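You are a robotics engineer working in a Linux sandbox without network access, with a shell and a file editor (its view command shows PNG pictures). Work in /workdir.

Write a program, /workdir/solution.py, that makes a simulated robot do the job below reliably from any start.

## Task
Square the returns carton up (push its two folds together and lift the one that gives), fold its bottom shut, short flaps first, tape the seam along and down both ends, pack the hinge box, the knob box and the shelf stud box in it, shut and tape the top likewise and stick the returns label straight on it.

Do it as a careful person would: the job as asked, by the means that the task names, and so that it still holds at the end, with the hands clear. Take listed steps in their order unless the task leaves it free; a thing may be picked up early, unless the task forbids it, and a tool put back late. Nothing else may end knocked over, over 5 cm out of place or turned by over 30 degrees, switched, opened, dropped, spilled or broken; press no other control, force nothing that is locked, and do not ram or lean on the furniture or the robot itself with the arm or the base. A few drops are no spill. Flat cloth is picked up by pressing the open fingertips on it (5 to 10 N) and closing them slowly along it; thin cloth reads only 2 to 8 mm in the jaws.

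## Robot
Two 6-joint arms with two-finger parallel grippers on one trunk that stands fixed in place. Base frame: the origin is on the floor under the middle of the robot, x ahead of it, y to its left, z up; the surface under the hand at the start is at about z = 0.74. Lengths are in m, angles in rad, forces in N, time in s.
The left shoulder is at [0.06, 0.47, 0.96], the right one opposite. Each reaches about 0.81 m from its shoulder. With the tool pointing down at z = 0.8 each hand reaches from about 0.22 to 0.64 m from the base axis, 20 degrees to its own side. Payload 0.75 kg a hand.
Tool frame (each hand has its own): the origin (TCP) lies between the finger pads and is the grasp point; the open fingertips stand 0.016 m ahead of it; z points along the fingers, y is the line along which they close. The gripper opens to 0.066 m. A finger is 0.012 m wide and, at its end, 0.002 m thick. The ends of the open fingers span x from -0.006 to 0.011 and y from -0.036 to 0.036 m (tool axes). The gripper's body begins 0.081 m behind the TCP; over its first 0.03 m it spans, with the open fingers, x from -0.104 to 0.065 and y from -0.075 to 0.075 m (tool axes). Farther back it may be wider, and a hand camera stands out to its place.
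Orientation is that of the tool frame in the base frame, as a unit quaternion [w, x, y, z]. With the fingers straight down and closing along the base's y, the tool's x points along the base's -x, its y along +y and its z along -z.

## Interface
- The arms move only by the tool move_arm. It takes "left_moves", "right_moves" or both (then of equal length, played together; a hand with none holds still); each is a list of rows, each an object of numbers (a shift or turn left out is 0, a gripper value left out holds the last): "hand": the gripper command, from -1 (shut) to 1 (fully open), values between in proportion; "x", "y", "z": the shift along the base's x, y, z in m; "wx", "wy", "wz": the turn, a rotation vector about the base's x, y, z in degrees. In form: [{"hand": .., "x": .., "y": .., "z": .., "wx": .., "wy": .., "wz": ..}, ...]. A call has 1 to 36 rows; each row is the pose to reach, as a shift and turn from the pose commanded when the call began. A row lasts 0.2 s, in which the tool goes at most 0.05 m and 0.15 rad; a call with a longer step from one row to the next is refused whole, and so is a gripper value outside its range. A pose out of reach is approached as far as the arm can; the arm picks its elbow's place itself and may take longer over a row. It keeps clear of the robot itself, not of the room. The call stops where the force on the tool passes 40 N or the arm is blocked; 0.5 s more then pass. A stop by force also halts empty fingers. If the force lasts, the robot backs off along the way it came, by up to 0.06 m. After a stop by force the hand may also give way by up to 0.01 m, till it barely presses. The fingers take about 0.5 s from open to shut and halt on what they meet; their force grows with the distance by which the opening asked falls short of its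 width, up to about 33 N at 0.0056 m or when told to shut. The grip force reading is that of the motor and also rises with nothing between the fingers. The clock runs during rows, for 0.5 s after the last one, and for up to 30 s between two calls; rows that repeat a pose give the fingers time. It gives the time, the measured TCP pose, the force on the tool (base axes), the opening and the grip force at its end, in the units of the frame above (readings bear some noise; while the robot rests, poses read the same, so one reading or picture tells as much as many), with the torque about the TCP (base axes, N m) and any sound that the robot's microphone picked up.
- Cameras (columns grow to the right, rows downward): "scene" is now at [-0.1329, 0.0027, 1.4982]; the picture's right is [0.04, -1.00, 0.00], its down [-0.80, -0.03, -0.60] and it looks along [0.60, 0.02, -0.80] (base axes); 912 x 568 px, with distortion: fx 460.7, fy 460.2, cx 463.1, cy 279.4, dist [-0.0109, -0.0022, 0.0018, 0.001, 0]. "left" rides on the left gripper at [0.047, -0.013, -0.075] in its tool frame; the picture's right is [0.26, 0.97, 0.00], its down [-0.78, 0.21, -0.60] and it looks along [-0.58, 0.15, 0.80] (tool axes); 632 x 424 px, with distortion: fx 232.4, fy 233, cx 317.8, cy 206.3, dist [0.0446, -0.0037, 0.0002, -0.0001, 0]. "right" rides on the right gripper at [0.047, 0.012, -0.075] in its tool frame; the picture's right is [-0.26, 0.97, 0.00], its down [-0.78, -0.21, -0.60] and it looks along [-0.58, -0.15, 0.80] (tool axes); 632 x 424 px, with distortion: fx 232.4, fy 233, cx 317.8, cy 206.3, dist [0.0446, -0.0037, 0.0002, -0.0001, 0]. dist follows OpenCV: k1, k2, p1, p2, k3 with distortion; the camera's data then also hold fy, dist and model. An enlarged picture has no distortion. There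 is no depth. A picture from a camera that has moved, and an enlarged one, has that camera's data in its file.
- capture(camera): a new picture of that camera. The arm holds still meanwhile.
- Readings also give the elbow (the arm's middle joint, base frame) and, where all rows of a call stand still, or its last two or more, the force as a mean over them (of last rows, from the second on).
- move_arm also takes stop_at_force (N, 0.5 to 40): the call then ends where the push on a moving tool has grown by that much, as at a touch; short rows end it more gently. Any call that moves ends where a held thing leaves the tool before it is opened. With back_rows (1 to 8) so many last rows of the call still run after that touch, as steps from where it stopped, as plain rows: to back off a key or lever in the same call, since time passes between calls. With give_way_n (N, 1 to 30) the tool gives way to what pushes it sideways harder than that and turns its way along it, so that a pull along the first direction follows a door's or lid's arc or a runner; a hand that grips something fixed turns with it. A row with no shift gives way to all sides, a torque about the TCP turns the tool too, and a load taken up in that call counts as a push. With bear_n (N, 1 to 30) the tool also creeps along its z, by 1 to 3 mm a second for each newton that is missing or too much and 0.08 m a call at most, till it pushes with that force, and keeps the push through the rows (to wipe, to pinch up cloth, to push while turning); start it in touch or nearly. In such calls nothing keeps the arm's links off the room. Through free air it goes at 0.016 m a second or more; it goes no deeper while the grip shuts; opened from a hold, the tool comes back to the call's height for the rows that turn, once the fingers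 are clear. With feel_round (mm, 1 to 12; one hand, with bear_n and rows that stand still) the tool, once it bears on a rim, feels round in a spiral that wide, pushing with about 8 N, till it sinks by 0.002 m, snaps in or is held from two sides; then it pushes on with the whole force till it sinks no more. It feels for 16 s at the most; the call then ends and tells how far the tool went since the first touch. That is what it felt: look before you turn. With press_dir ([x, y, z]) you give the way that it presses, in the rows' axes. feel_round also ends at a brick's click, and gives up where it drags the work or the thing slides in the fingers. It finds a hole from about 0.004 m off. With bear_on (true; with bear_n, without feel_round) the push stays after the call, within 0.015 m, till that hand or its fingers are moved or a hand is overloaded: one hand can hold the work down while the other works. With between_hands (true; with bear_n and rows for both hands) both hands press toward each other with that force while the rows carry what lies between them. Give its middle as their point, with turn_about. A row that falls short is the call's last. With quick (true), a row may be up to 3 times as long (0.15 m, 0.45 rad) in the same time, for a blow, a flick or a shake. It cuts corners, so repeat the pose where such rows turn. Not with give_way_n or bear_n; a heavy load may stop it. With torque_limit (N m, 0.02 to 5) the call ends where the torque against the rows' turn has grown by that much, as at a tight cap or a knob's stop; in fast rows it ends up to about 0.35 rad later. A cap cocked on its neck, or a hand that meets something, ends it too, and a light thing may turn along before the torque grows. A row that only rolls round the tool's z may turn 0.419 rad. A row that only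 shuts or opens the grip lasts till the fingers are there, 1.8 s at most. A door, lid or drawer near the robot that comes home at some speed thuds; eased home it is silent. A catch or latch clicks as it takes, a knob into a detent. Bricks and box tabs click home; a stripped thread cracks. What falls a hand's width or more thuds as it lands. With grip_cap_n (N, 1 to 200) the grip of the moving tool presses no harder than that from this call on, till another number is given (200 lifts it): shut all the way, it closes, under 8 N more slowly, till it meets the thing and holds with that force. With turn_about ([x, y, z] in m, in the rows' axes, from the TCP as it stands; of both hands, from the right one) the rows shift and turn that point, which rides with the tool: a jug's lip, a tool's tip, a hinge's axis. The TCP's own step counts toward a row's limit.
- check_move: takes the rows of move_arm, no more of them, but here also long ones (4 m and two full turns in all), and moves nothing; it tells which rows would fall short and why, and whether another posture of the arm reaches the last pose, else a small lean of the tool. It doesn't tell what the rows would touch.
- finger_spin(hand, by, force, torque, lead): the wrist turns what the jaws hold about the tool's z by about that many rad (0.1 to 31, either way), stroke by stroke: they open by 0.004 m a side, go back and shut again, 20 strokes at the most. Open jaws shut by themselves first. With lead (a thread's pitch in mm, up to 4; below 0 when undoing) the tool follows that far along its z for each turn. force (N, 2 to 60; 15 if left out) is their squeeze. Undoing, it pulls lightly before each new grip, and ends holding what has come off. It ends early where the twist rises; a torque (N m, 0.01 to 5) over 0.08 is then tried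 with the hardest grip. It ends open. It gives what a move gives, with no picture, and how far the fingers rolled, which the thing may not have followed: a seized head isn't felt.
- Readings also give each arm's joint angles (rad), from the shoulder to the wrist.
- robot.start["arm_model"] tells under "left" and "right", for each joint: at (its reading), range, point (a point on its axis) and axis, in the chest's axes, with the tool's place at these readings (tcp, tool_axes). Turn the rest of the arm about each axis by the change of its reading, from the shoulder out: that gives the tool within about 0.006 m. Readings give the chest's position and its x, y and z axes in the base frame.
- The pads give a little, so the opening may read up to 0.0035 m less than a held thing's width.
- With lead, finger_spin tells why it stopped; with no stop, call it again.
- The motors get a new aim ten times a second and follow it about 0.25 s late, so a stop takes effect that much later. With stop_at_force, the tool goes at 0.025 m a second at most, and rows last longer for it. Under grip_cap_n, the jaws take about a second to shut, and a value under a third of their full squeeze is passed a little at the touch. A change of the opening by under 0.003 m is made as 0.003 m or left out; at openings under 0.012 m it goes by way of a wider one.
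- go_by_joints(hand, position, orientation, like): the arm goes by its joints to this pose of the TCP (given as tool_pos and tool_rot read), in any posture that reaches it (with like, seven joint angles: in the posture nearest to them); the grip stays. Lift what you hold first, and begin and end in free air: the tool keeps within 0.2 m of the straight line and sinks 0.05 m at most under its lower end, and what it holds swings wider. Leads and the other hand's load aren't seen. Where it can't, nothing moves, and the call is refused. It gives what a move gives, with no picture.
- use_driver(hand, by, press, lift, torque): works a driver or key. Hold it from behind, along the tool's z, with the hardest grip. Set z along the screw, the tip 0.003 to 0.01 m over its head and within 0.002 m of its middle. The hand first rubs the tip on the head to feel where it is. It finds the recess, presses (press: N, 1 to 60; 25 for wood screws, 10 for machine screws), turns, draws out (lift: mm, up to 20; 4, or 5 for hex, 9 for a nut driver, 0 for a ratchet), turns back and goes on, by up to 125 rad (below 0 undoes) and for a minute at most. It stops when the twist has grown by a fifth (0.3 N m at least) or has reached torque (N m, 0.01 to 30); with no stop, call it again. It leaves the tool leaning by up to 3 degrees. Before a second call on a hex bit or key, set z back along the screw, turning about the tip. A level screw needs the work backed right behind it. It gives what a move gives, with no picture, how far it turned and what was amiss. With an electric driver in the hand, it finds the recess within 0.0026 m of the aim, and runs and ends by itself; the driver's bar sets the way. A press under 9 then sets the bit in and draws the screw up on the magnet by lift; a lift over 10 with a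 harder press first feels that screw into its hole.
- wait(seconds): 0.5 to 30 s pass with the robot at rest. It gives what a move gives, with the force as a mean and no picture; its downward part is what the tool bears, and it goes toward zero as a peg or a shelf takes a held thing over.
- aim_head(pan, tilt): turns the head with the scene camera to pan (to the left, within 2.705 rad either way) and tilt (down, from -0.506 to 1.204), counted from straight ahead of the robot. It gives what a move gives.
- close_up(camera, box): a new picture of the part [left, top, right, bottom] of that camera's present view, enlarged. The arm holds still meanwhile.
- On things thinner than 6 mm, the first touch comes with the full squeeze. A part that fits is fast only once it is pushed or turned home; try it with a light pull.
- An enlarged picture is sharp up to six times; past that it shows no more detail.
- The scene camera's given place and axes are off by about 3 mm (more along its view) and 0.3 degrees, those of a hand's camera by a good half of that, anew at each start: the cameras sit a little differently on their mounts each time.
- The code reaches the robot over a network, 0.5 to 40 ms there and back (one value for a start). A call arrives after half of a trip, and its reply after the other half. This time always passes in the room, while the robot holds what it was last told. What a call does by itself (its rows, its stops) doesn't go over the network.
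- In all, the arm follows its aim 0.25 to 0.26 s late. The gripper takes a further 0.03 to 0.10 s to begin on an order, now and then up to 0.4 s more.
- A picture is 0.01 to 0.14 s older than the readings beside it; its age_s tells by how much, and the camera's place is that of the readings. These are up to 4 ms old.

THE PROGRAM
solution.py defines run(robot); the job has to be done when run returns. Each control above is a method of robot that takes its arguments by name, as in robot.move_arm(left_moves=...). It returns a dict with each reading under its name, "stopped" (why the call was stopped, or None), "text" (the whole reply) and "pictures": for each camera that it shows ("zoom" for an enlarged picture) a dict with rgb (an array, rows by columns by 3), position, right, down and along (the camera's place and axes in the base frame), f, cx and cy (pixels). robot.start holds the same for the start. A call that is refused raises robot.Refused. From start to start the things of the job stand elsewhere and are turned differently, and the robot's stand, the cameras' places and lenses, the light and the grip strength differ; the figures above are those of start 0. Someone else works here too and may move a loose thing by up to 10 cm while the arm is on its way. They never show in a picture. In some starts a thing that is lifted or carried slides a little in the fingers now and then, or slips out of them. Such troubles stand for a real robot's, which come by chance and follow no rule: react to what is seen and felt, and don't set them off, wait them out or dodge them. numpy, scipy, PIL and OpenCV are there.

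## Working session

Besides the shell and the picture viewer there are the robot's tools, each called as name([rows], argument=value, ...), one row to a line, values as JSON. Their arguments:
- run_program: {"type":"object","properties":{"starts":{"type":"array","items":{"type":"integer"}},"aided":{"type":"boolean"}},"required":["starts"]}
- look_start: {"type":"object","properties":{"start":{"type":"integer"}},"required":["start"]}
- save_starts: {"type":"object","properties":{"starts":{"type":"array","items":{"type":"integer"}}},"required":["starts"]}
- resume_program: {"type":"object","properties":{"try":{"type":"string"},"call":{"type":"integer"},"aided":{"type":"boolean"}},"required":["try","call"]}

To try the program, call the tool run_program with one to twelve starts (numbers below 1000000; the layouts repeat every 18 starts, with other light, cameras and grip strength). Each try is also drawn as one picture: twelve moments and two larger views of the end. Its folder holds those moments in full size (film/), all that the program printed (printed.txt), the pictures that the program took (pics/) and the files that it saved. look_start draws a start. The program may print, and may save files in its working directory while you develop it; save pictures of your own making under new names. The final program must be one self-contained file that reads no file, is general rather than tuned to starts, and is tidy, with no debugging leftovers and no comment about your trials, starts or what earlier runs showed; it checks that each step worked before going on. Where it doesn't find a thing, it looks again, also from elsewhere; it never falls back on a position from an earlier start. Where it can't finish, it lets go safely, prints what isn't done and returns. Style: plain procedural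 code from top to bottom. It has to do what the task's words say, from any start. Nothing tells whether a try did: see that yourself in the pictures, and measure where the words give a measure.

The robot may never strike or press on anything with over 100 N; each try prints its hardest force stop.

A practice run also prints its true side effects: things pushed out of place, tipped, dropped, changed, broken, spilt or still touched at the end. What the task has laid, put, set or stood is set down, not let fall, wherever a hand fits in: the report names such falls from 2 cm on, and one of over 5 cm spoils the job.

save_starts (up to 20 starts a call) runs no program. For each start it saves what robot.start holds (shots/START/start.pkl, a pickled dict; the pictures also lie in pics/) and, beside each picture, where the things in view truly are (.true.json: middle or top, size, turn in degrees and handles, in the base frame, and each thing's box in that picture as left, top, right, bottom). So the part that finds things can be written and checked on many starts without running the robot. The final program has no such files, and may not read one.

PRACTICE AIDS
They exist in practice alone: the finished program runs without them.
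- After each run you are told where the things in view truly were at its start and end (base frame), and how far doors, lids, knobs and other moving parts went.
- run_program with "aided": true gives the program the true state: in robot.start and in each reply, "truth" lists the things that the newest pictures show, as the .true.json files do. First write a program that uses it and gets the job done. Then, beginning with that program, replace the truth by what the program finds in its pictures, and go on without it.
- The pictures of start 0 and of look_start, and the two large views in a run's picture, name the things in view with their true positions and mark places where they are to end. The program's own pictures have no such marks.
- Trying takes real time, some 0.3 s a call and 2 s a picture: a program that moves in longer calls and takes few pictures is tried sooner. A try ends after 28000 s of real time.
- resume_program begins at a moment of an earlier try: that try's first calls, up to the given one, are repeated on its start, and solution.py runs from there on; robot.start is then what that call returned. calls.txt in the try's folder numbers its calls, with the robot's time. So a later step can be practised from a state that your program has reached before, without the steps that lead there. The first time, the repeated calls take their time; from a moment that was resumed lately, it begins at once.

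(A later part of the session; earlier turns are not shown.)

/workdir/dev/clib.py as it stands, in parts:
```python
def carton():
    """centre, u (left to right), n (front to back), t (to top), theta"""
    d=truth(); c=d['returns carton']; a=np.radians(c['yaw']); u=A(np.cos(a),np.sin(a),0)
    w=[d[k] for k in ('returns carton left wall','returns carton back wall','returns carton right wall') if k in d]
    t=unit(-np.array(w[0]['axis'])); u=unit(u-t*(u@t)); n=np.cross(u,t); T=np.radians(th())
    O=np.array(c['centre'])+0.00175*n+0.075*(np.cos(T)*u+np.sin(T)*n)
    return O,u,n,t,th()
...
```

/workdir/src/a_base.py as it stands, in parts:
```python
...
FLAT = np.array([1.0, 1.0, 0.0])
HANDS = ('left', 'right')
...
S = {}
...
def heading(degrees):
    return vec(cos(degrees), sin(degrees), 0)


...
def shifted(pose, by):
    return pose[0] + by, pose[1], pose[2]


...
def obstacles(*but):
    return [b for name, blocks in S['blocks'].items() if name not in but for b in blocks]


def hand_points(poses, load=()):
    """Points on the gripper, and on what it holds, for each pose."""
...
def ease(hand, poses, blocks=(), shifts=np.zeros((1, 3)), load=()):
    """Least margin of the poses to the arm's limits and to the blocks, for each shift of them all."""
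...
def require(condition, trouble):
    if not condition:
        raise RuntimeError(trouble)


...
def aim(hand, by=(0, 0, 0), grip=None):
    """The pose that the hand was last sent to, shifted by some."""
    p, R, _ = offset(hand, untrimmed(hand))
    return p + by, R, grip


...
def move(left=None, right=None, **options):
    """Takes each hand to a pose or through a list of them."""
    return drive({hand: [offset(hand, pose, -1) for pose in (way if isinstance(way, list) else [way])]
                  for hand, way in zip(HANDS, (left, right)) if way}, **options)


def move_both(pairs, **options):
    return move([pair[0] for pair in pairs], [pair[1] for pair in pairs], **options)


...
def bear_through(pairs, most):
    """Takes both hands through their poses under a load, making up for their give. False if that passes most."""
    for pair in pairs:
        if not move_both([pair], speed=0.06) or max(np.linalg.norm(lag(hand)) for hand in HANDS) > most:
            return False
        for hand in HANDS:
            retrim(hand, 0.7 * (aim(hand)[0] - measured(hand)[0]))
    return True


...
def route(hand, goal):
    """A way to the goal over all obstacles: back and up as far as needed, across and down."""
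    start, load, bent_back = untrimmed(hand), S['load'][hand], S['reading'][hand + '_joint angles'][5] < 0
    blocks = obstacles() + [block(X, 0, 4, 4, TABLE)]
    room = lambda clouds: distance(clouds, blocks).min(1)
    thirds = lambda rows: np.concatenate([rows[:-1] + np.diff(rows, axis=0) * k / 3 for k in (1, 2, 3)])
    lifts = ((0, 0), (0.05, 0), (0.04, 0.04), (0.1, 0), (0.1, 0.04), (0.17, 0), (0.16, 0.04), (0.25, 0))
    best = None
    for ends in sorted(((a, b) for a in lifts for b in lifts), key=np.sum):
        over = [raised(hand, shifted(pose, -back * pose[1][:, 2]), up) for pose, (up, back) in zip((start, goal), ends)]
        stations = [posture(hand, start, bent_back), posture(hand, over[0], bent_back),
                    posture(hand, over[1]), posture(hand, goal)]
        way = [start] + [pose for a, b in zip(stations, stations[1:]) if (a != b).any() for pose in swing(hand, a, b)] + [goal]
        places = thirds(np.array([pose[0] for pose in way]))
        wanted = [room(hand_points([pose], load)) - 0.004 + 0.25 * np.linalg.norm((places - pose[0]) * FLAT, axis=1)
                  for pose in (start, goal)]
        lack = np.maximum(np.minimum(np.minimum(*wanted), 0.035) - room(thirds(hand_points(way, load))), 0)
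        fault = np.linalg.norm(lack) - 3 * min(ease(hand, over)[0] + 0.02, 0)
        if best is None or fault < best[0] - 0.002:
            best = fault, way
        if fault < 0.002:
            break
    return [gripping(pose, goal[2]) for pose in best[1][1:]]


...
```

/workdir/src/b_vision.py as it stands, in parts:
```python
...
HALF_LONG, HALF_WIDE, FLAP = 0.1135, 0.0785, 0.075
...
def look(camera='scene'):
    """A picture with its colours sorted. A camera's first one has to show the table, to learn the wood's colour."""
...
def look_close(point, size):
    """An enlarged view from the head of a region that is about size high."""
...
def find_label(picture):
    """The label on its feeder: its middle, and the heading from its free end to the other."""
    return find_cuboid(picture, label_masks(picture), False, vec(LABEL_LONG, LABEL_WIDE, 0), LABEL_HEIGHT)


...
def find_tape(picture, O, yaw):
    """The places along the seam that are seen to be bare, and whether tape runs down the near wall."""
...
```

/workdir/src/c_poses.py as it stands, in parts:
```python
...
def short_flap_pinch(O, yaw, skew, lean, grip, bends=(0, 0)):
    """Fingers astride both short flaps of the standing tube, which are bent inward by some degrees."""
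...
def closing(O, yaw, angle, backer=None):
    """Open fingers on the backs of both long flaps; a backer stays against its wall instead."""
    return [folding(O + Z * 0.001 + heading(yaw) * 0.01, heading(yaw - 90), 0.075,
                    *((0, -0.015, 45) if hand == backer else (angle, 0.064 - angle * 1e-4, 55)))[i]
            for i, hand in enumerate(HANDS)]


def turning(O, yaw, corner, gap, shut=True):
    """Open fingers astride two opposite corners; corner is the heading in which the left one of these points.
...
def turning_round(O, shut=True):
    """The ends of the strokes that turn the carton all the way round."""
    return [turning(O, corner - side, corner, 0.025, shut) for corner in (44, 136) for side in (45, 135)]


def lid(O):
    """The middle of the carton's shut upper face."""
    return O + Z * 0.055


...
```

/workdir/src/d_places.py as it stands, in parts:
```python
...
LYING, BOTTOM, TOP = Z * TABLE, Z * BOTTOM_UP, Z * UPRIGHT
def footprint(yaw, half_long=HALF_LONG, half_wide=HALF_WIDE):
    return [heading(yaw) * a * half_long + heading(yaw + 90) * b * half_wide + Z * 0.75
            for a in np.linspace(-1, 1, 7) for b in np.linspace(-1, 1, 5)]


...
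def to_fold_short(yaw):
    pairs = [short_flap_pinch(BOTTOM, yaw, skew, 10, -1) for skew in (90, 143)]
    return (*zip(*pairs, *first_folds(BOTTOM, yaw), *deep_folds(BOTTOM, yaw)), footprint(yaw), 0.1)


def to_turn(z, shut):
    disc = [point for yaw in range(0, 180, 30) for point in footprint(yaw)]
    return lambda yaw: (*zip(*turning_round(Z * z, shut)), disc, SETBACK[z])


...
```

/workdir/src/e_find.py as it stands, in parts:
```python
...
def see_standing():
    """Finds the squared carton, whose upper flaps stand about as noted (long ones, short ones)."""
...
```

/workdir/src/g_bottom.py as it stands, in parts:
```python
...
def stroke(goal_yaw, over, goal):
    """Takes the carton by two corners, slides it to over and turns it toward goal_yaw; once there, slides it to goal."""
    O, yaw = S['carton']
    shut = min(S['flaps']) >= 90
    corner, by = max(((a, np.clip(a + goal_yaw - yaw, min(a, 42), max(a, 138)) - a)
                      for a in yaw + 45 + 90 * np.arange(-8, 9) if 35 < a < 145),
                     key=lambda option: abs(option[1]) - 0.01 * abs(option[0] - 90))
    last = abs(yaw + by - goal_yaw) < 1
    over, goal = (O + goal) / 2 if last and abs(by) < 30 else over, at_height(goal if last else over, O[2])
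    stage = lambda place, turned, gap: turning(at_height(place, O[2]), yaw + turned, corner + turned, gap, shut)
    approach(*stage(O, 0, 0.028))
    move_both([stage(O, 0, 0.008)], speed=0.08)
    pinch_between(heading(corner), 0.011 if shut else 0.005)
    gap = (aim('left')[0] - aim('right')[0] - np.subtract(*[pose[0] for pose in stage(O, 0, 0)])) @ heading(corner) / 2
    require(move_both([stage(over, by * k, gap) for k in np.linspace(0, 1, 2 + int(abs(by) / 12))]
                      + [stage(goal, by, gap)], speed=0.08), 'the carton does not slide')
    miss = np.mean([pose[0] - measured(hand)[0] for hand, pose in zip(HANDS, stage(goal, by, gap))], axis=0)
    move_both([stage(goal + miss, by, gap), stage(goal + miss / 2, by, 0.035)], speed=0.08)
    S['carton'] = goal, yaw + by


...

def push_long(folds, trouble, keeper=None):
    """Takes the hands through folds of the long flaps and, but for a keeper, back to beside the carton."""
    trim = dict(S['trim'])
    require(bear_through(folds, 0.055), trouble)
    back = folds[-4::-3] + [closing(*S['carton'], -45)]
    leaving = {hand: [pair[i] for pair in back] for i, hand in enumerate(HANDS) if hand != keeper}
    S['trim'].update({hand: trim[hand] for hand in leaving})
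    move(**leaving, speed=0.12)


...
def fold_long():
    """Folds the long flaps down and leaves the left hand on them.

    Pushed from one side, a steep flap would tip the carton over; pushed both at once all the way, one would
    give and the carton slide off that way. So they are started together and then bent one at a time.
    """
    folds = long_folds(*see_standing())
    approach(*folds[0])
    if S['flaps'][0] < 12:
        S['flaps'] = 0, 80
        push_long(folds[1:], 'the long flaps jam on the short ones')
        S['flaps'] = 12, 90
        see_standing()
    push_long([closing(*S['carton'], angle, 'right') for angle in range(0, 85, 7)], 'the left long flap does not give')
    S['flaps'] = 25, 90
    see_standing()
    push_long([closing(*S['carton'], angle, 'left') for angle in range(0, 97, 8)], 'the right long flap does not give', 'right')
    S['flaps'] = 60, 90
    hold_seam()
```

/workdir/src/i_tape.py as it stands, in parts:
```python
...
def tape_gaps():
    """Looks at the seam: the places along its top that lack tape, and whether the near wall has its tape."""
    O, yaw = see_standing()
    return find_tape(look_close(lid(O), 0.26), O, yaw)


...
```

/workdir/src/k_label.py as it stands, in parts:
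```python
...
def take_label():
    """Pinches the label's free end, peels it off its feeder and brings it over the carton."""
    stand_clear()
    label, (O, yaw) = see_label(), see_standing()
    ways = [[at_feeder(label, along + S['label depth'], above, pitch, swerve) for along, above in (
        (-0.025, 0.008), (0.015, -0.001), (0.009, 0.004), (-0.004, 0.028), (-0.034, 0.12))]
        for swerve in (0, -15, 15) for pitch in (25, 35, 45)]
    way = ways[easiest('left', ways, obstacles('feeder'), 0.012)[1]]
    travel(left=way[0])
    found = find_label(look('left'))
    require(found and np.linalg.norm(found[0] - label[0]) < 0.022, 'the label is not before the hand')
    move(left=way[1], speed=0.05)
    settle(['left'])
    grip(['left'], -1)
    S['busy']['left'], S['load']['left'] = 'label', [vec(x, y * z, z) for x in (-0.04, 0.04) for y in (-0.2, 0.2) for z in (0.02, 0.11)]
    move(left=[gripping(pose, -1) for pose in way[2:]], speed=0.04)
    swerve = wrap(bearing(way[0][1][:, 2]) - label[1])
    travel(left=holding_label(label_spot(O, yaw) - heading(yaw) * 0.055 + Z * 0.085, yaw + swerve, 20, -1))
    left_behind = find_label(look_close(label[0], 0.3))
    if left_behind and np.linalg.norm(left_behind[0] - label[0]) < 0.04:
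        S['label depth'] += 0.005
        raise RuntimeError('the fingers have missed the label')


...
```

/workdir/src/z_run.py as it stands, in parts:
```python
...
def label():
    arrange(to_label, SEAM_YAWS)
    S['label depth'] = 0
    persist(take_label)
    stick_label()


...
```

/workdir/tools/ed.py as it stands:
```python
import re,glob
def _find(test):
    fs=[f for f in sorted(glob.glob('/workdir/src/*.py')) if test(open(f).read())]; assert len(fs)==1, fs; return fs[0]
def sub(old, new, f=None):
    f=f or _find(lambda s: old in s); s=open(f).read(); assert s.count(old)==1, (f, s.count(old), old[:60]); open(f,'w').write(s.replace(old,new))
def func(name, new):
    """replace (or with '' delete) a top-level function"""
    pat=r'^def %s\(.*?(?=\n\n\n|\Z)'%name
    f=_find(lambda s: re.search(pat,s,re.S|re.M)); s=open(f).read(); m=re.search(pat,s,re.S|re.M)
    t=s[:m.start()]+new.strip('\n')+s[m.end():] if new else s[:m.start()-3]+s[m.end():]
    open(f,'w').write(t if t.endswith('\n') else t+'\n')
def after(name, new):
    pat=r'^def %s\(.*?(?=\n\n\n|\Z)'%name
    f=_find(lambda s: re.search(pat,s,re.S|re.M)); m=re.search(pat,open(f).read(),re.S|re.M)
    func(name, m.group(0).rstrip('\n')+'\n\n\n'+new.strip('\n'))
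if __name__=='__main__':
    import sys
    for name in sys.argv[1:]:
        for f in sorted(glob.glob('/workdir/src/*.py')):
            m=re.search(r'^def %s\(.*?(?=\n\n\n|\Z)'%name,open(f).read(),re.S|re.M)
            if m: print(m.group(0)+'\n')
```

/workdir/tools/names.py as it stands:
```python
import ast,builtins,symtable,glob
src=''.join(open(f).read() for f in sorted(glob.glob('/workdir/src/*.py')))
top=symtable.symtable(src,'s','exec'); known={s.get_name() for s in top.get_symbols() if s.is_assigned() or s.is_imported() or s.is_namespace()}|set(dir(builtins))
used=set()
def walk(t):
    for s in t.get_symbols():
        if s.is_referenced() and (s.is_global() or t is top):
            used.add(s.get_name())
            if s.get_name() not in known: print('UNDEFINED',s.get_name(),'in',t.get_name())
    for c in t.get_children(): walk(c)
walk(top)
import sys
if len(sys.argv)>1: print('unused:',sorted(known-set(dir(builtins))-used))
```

```bash
cd /workdir && cp -r src dev/src_135 && PYTHONPATH=tools python3 - <<'P'
from ed import *
func('push_long','''def crease_long(backer, last):
    """One hand bends its long flap down to an angle while the other backs the carton.

    An arm gives far under the level push. What makes up for that is taken back as the flap goes down, lest the
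    fingertips shoot over its edge.
    """
    see_standing()
    for angle in np.linspace(0, last, 13):
        most = np.interp(angle, (35, 70), (0.045, 0.012))
        for hand, (dp, dR) in S['trim'].items():
            S['trim'][hand] = dp - dp * FLAT * (1 - most / max(np.hypot(*dp[:2]), most)), dR
        require(bear_through([closing(*S['carton'], angle, backer)], 0.07), 'a long flap does not give')


def draw_back(lift):
    """Brings the hands back beside the carton, the left one lifted off its flap first."""
    ways = [[aim(hand, Z * up), shifted(pose, Z * up / 2), pose]
            for hand, pose, up in zip(HANDS, closing(*S['carton'], -45), (lift, 0))]
    ease_off()
    move(*ways, speed=0.12)
''')
after('settle','''def ease_off():
    """Drops what made up for a load; what stays makes up for the arms' own weight."""
    for hand in HANDS:
        S['trim'][hand] = Z * 0.008, S['trim'][hand][1]
''')
sub('''    for hand in HANDS:
        S['trim'][hand] = Z * 0.008, S['trim'][hand][1]
    move_both([folds[-4]''','''    ease_off()
    move_both([folds[-4]''')
sub('''        push_long(folds[1:], 'the long flaps jam on the short ones')
        S['flaps'] = 12, 90
        see_standing()
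    push_long([closing(*S['carton'], angle, 'right') for angle in range(0, 85, 7)], 'the left long flap does not give')
    S['flaps'] = 25, 90
    see_standing()
    push_long([closing(*S['carton'], angle, 'left') for angle in range(0, 97, 8)], 'the right long flap does not give', 'right')
''','''        require(bear_through(folds[1:], 0.055), 'the long flaps jam on the short ones')
        S['flaps'] = 12, 90
        draw_back(0)
    crease_long('right', 84)
    S['flaps'] = 25, 90
    draw_back(0.08)
    crease_long('left', 96)
''')
sub('''        lack = np.maximum(np.minimum(np.minimum(*wanted), 0.035) - room(thirds(hand_points(way, load))), 0)
''','''        trailing = np.clip(places[:, 2] - max(start[0][2], goal[0][2]), 0, 0.015)[:, None, None] * Z
        lack = np.maximum(np.minimum(np.minimum(*wanted), 0.03) - room(thirds(hand_points(way, load)) - trailing), 0)
''')
sub('''    corner, by = max(((a, np.clip(a + goal_yaw - yaw, min(a, 42), max(a, 138)) - a)
                      for a in yaw + 45 + 90 * np.arange(-8, 9) if 35 < a < 145),
                     key=lambda option: abs(option[1]) - 0.01 * abs(option[0] - 90))
''','''    room = lambda a: min(ease(hand, [pose], obstacles('carton'))[0] for hand, pose in zip(HANDS, turning(O, yaw, a, 0.015, shut)))
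    corner, by = max(((a, np.clip(a + goal_yaw - yaw, min(a, 42), max(a, 138)) - a)
                      for a in yaw + 45 + 90 * np.arange(-8, 9) if 35 < a < 145),
                     key=lambda option: (room(option[0]) > -0.012, abs(option[1]) - 0.01 * abs(option[0] - 90)))
''')
sub("turning(O, corner - side, corner, 0.025, shut)","turning(O, corner - side, corner, 0.02, shut)")
sub("for point in footprint(yaw)]\n    return lambda","for point in footprint(yaw, HALF_LONG + 0.01, HALF_WIDE + 0.008)]\n    return lambda")
sub("return find_tape(look_close(lid(O), 0.26), O, yaw)","return find_tape(look_close(lid(O) - heading(yaw) * 0.025, 0.29), O, yaw)")
sub('''    found = find_label(look('left'))
    require(found and np.linalg.norm(found[0] - label[0]) < 0.022, 'the label is not before the hand')
''','')
sub("np.linalg.norm(left_behind[0] - label[0]) < 0.04:","np.linalg.norm(left_behind[0] - label[0]) < 0.11:")
sub("pairs = [short_flap_pinch(BOTTOM, yaw, skew, 10, -1) for skew in (90, 143)]","pairs = [short_flap_pinch(BOTTOM, yaw, skew, 4, -1) for skew in (70, 90, 120, 150)]")
P
python3 tools/names.py; python3 dev/pl3.py | cut -c1-150
```

```text
 0 sq 37,-21,-90:33 st 36,-21,-90:27 sh 35, -6,-90:25 tO 39, -6,0:29 B 39, -6,-20:40 tB 39, -5,0:25 P 36, -4,10:22 tU 43, -1,0:14 T 43, -1,-20:38 L 43
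 1 sq 39,-19,-90:26 st 39,-19,-90:29 sh 36, -5,-90:29 tO 39, -5,0:29 B 39, -5,-20:39 tB 39, -5,0:25 P 36, -4,10:22 tU 43,  0,0:16 T 40,  0,-20:28 L 41
 2 sq 41, -9,-90:25 st 41, -9,-90:25 sh 42, -1,-90:25 tO 44,  0,0:25 B 44,  0,-20:30 tB 43,  0,0:20 P 43,  1,-10:13 tU 44,  0,0:18 T 44,  0,-20:40 L 4
 3 sq 35, -3,-80: 8 st 35, -3,-90:28 sh 35, -3,-90:25 tO 38, -1,0:25 B 38, -1,-20:28 tB 40, -1,0:26 P 34,  0,10:15 tU 42,  0,0:12 T 39,  0,-20:31 L 41
 4 sq 39,-19,-90:33 st 40,-18,-90:25 sh 41, -2,-90:25 tO 43, -2,0:27 B 43, -2,-20:30 tB 42, -1,0:20 P 43,  1,-10:13 tU 44,  0,0:18 T 44,  0,-20:40 L 4
 5 sq 43,-19,-90:26 st 41,-18,-90:26 sh 41, -2,-90:25 tO 43, -2,0:27 B 43, -2,-20:30 tB 42, -1,0:20 P 43,  1,-10:13 tU 43,  0,0:16 T 43,  0,-20:38 L 4
 6 sq 36, -3,-90:25 st 36, -4,-90:29 sh 37, -4,-90:30 tO 39, -4,0:29 B 39, -4,-20:35 tB 39, -4,0:25 P 34, -1,10:15 tU 44,  0,0:18 T 44,  0,-20:40 L 44
 7 sq 47,-21,-90:27 st 45,-15,-90:25 sh 46,  1,-90:25 tO 46,  0,0: 7 B 47, -1,-20:17 tB 45,  0,0: 2 P 43,  1,-10:13 tU 44,  0,0:18 T 44,  0,-20:25 L 4
 8 sq 39,-21,-90:40 st 38,-20,-90:26 sh 36, -5,-90:25 tO 39, -5,0:29 B 39, -5,-20:39 tB 39, -5,0:25 P 36, -4,10:22 tU 42, -4,0:10 T 42, -4,-20:35 L 42
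 9 sq 36,-30,-100: 9 st 34,-22,-90:25 sh 35, -7,-90:14 tO 35, -8,0:-8 B 35, -8,-20:10 tB 36,-11,0:11 P 33, -3,10: 4 tU 36,-13,0: 4 T 33,-13,-30: 7 L 3
10 sq 36,-20,-80:20 st 36,-20,-90:35 sh 35, -7,-90:16 tO 40, -9,0:19 B 40, -9,-20:28 tB 36, -9,0:20 P 36, -5,10:19 tU 40, -9,0: 6 T 40, -9,-20:34 L 41
11 sq 39,-20,-90:28 st 38,-20,-90:26 sh 36, -5,-90:29 tO 39, -5,0:29 B 39, -5,-20:39 tB 39, -5,0:25 P 36, -4,10:22 tU 42, -3,0:10 T 42, -3,-20:35 L 42
12 sq 46,-27,-80:26 st 41,-18,-90:26 sh 41, -2,-90:25 tO 41,-10,0: 7 B 43,-10,-10:27 tB 40, -8,0:-0 P 38, -5,0: 4 tU 40, -9,0: 6 T 40, -9,-20:30 L 41,
13 sq 36,-18,-80:20 st 36,-18,-90:40 sh 34, -7,-90:20 tO 40, -9,0:19 B 40, -9,-20:28 tB 36,-10,0:23 P 36, -5,10:19 tU 40, -9,0: 6 T 40, -9,-20:30 L 41
14 sq 36,-14,-80:20 st 36,-14,-90:40 sh 36, -5,-90:29 tO 39, -5,0:29 B 39, -5,-20:39 tB 39, -5,0:25 P 36, -4,10:22 tU 42, -5,0: 9 T 41, -5,-20:30 L 41
15 sq 45, -9,-90:26 st 43,-11,-90:28 sh 41, -2,-90:30 tO 42, -2,0:25 B 42, -2,-20:25 tB 42,  0,0:25 P 43,  1,-10:13 tU 44,  0,0:18 T 44,  0,-20:40 L 4
16 sq 33, -7,-90:20 st 35, -7,-90:30 sh 36, -5,-90:29 tO 39, -7,0:26 B 39, -7,-20:40 tB 38, -7,0:25 P 36, -4,10:22 tU 41, -7,0: 7 T 41, -7,-20:33 L 41
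17 sq 40,-23,-90:26 st 41,-18,-90:26 sh 42, -1,-90:30 tO 43, -1,0:25 B 43, -1,-20:25 tB 43,  0,0:20 P 43,  1,-10:13 tU 44,  0,0:18 T 44,  0,-20:40 L 4
```

```bash
cd /workdir && ./b.sh -r 135_start4 260 '
V["keep"]=1; V["verbose"]=2
fold_long()
'
```

```text
built
```

resume_program(try="135_start4", call=260, aided=true)

```text
start 4: the program ran to its end; ended at 425 s after 55 calls; force stops 0; side effects: rt carton back bottom is still touched; rt carton front bottom is still touched; picture: runs/137_start4/film.png
truly, at the start (base frame, m): hinge box middle [0.503, 0.21, 0.759], turned -86.0 degrees; returns carton inside top [0.389, -0.153, 0.818], turned -91.0 degrees; knob box middle [0.385, 0.104, 0.759], turned 10.0 degrees; shelf stud box middle [0.616, 0.061, 0.754], turned -178.0 degrees; returns label middle [0.605, 0.189, 0.815], turned -106.0 degrees; returns carton left bottom flap middle [0.349, -0.117, 0.748], turned to 0.0 degrees (shut 90.0, open 0.0); returns carton front bottom flap middle [0.345, -0.152, 0.742], turned to 0.0 degrees (shut 90.0, open 0.0); returns carton left wall middle [0.434, -0.118, 0.748], turned to 2.0 degrees (shut 90.0, open 0.0); returns carton back bottom flap middle [0.343, -0.302, 0.751], turned to 0.0 degrees (shut 90.0, open 0.0); returns carton left top flap middle [0.519, -0.12, 0.748], turned to 0.0 degrees (shut 90.0, open 0.0); returns carton front top flap middle [0.523, -0.155, 0.742], turned to 0.0 degrees (shut 90.0, open 0.0); returns carton back wall middle [0.432, -0.303, 0.751], turned to 178.0 degrees (shut 90.0, open 0.0); returns carton back top flap middle [0.52, -0.305, 0.751], turned to 0.0 degrees (shut 90.0, open 0.0)
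truly, at the end (base frame, m): returns carton middle [0.399, -0.104, 0.866], turned -22.0 degrees; hinge box middle [0.561, 0.44, 0.759], turned -150.0 degrees; returns carton inside top [0.428, -0.032, 0.91], turned -22.0 degrees; knob box middle [0.398, 0.442, 0.759], turned -149.0 degrees; shelf stud box middle [0.559, 0.32, 0.754], turned -150.0 degrees; returns label middle [0.605, 0.189, 0.815], turned -106.0 degrees; returns carton left bottom flap middle [0.362, -0.007, 0.913], turned to 89.7 degrees (shut 90.0, open 0.0); returns carton front bottom flap middle [0.414, -0.068, 0.917], turned to 89.0 degrees (shut 90.0, open 0.0); returns carton left wall middle [0.327, 0.008, 0.866], turned to 87.9 degrees (shut 90.0, open 0.0); returns carton back bottom flap middle [0.448, 0.002, 0.925], turned to 77.2 degrees (shut 90.0, open 0.0); returns carton right bottom flap middle [0.5, -0.06, 0.913], turned to 90.0 degrees (shut 90.0, open 0.0); returns carton back wall middle [0.462, 0.036, 0.865], turned to 92.1 degrees (shut 90.0, open 0.0); returns carton left top flap middle [0.326, 0.008, 0.781], turned to -1.2 degrees (shut 90.0, open 0.0); returns carton front top flap middle [0.399, -0.106, 0.778], turned to -2.3 degrees (shut 90.0, open 0.0); returns carton right wall middle [0.534, -0.076, 0.866], turned to 87.9 degrees (shut 90.0, open 0.0); returns carton back top flap middle [0.459, 0.029, 0.777], turned to 11.3 degrees (shut 90.0, open 0.0)
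truly, parts that move: returns carton left bottom flap turns from 90 (shut) to 0 (open) degrees: 0 at the start, 0 to 90 on the way, 89.7 at the end; returns carton front bottom flap turns from 90 (shut) to 0 (open) degrees: 0 at the start, -0.4 to 90.3 on the way, 89 at the end; returns carton left wall turns from 90 (shut) to 0 (open) degrees: 2 at the start, 2 to 87.9 on the way, 87.9 at the end; returns carton back bottom flap turns from 90 (shut) to 0 (open) degrees: 0 at the start, -0.9 to 77.5 on the way, 77.2 at the end; returns carton left top flap turns from 90 (shut) to 0 (open) degrees: 0 at the start, -1.2 to 0 on the way, -1.2 at the end; returns carton front top flap turns from 90 (shut) to 0 (open) degrees: 0 at the start, -2.6 to 4.9 on the way, -2.3 at the end; returns carton back wall turns from 90 (shut) to 0 (open) degrees: 178 at the start, 92.1 to 178 on the way, 92.1 at the end; returns carton back top flap turns from 90 (shut) to 0 (open) degrees: 0 at the start, -0.1 to 11.6 on the way, 11.3 at the end
```

```bash
cd /workdir && sed 's/  */ /g; s/\[ /[/g' runs/137*/log.txt | cut -c1-190 | sed 's/ o6[0-9]//g; s/lb=[0-9]* rb=[0-9]*//; s/ th[0-9.]*//; s/\([lr]\)\[0[^]]*\]/\1/g; s/lag//g' | tail -42
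```

```text
 C[-1 -3 0] -0 bb=26 fb=35 ft=5  #274 l [-30 -27 14] F[4 6 1] r [1 10 3] F[-6 -9 1]
 C[-2 0 0] -0 bb=9 fb=14  #275 l [-2 0 20] F[7 -4 -1] r [0 -2 -1] F[3 1 -1]
 carton #276 [0.418 -0.057] -22.8 [15. 10. 87. 90.] m0.95 err [-1. 0.] 1.2 bb=9 fb=14  
 C[1 0 0] -1 bb=9 fb=14  #277 l [-2 -4 24] F[1 0 -2] r [4 5 1] F[-2 -2 1]
 C[1 0 0] -1 bb=9 fb=14  #278 l [-3 -4 23] F[0 0 -1] r [3 6 1] F[-3 -2 1]
 C[1 0 0] -1 bb=9 fb=14  #279 l [-3 -4 16] F[-3 2 -2] r [3 6 0] F[-3 -2 0]
 C[1 0 0] -1 bb=10 fb=14  #280 l [-9 -7 9] F[2 0 1] r [3 6 -1] F[-2 -3 0]
 C[1 0 0] -1 bb=15 fb=14  #281 l [-16 -13 7] F[4 0 1] r [2 6 -2] F[-2 -4 1]
 C[1 0 0] -1 bb=23 fb=14  #282 l [-25 -21 13] F[8 3 3] r [1 6 -2] F[-2 -5 2]
 C[1 0 1] -1 bb=31 fb=14  #283 l [-34 -27 14] F[9 5 3] r [0 6 0] F[-3 -7 2]
 C[1 0 2] -1 bb=36 fb=14  #284 l [-39 -31 13] F[4 10 2] r [-1 8 1] F[-3 -8 1]
 C[2 -1 2] -1 bb=36 fb=14  #285 l [-35 -31 7] F[-2 12 2] r [-1 9 3] F[-2 -8 0]
 C[3 -3 1] -1 bb=37 fb=14  #286 l [-33 -30 2] F[-2 12 4] r [-1 11 6] F[-2 -7 -2]
 C[4 -3 0] -1 bb=45 fb=14 ft=3  #287 l [-30 -26 -2] F[-2 11 7] r [1 12 9] F[-1 -6 -1]
 C[4 -3 0] -1 bb=62 fb=14 ft=3  #288 l [-28 -23 -3] F[-2 11 7] r [3 13 13] F[-4 -8 -3]
 C[6 -3 0] -2 bb=70 fb=14  #289 l [-29 -22 -8] F[3 6 8] r [4 13 15] F[-4 -8 -2]
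 C[3 0 0] -1 bb=33 fb=14  #290 l [-4 -1 8] F[2 -2 1] r [3 -3 -1] F[3 2 0]
 carton #291 [0.419 -0.058] -22.3 [16. 35. 88. 90.] m0.97 err [-2. -0.] 1.7 bb=33 fb=14  
 C[2 1 0] -2 bb=33 fb=14  #292 l [0 -4 4] F[-4 3 0] r [5 3 -1] F[-2 -2 0]
 C[2 1 0] -2 bb=33 fb=14  #293 l [-1 -6 5] F[-5 3 0] r [5 5 1] F[-2 -2 1]
 C[0 2 0] -1 bb=33 fb=14  #294 l [-1 -5 5] F[-5 4 0] r [5 4 2] F[-3 -3 0]
 C[2 7 1] -1 bb=33 fb=17  #295 l [-2 -6 6] F[-5 6 0] r [3 6 2] F[-3 -3 0]
 C[3 10 2] -1 bb=33 fb=21  #296 l [-5 -9 7] F[-3 5 0] r [2 7 0] F[-4 -5 0]
 C[2 11 4] -1 bb=33 fb=29  #297 l [-10 -12 8] F[4 2 1] r [-1 8 -1] F[-3 -7 3]
 C[2 13 3] -1 bb=33 bt=4 fb=35  #298 l [-14 -17 15] F[6 3 -1] r [-2 10 -3] F[-5 -8 5]
 C[3 15 2] -1 bb=33 bt=4 fb=46  #299 l [-19 -22 20] F[8 1 -1] r [-4 12 -3] F[-5 -8 6]
 C[2 15 1] 0 bb=33 bt=5 fb=56  #300 l [-17 -21 25] F[6 3 -2] r [-6 14 -2] F[-4 -9 5]
 C[3 16 0] 0 bb=33 bt=6 fb=62  #301 l [-13 -18 25] F[1 6 -2] r [-8 15 -3] F[-4 -9 5]
 C[3 16 0] 0 bb=33 bt=6 fb=69  #302 l [-12 -18 26] F[2 3 -2] r [-8 14 -4] F[-3 -8 6]
 C[3 16 0] 0 bb=33 bt=6 fb=73  #303 l [-12 -18 25] F[1 4 -1] r [-10 10 -11] F[0 -5 7]
 C[3 10 0] 0 bb=33 fb=86 ft=5  #304 l [-8 -13 24] F[-1 2 -2] r [-2 0 -13] F[0 -1 6]
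 carton #305 [0.424 -0.049] -19.7 [86. 39. 84. 90.] m0.93 err [-1. 1.] 2.3 bb=33 fb=86 ft=5  
 C[2 2 0] -2 bb=33 fb=87 ft=3  #306 l [0 -5 6] F[-4 4 0] o33 r [-2 0 -12] F[0 0 4]
 C[2 2 0] -2 bb=33 fb=87 ft=3  #307 l [-1 -1 0] F[1 0 2] o33 r [-2 0 -12] F[0 0 4]
 C[2 2 0] -2 bb=33 fb=87 ft=3  #308 l [0 0 2] F[1 -1 1] o33 r [-2 0 -12] F[0 -1 5]
 C[1 6 0] -2 bb=52 bt=5 fb=87  #309 l [-3 -1 -8] F[1 -2 5] o33 r [-2 0 -12] F[-1 0 5]
 C[1 8 0] -2 bb=54 bt=6 fb=87  #310 l [-5 0 -5] F[3 -4 6] o33 r [-2 0 -12] F[0 -1 5]
 C[1 17 -1] -2 bb=78 bt=12 fb=90  #311 l [-3 3 -15] F[0 -2 9] o33 r [-2 1 -9] F[1 0 5]
 C[0 17 -1] -2 bb=77 bt=11 fb=89  #312 l [-3 3 -16] F[1 -2 11] o33 r [-1 -2 1] F[3 2 0]
 carton #313 [0.428 -0.037] -20.2 [] m0.93 err [-2. -3.] 1.8 bb=77 bt=11 fb=89  
 raised flap False bb=77 bt=11 fb=89  
MARK 314 fold_long t=424 real=78 O[0.43 -0.034 0.865] y-22.0 t[-0. -0. -1.] bb=77 bt=11 fb=89  
```

```bash
cd /workdir; ./b.sh; nproc
```

```text
built
2
```

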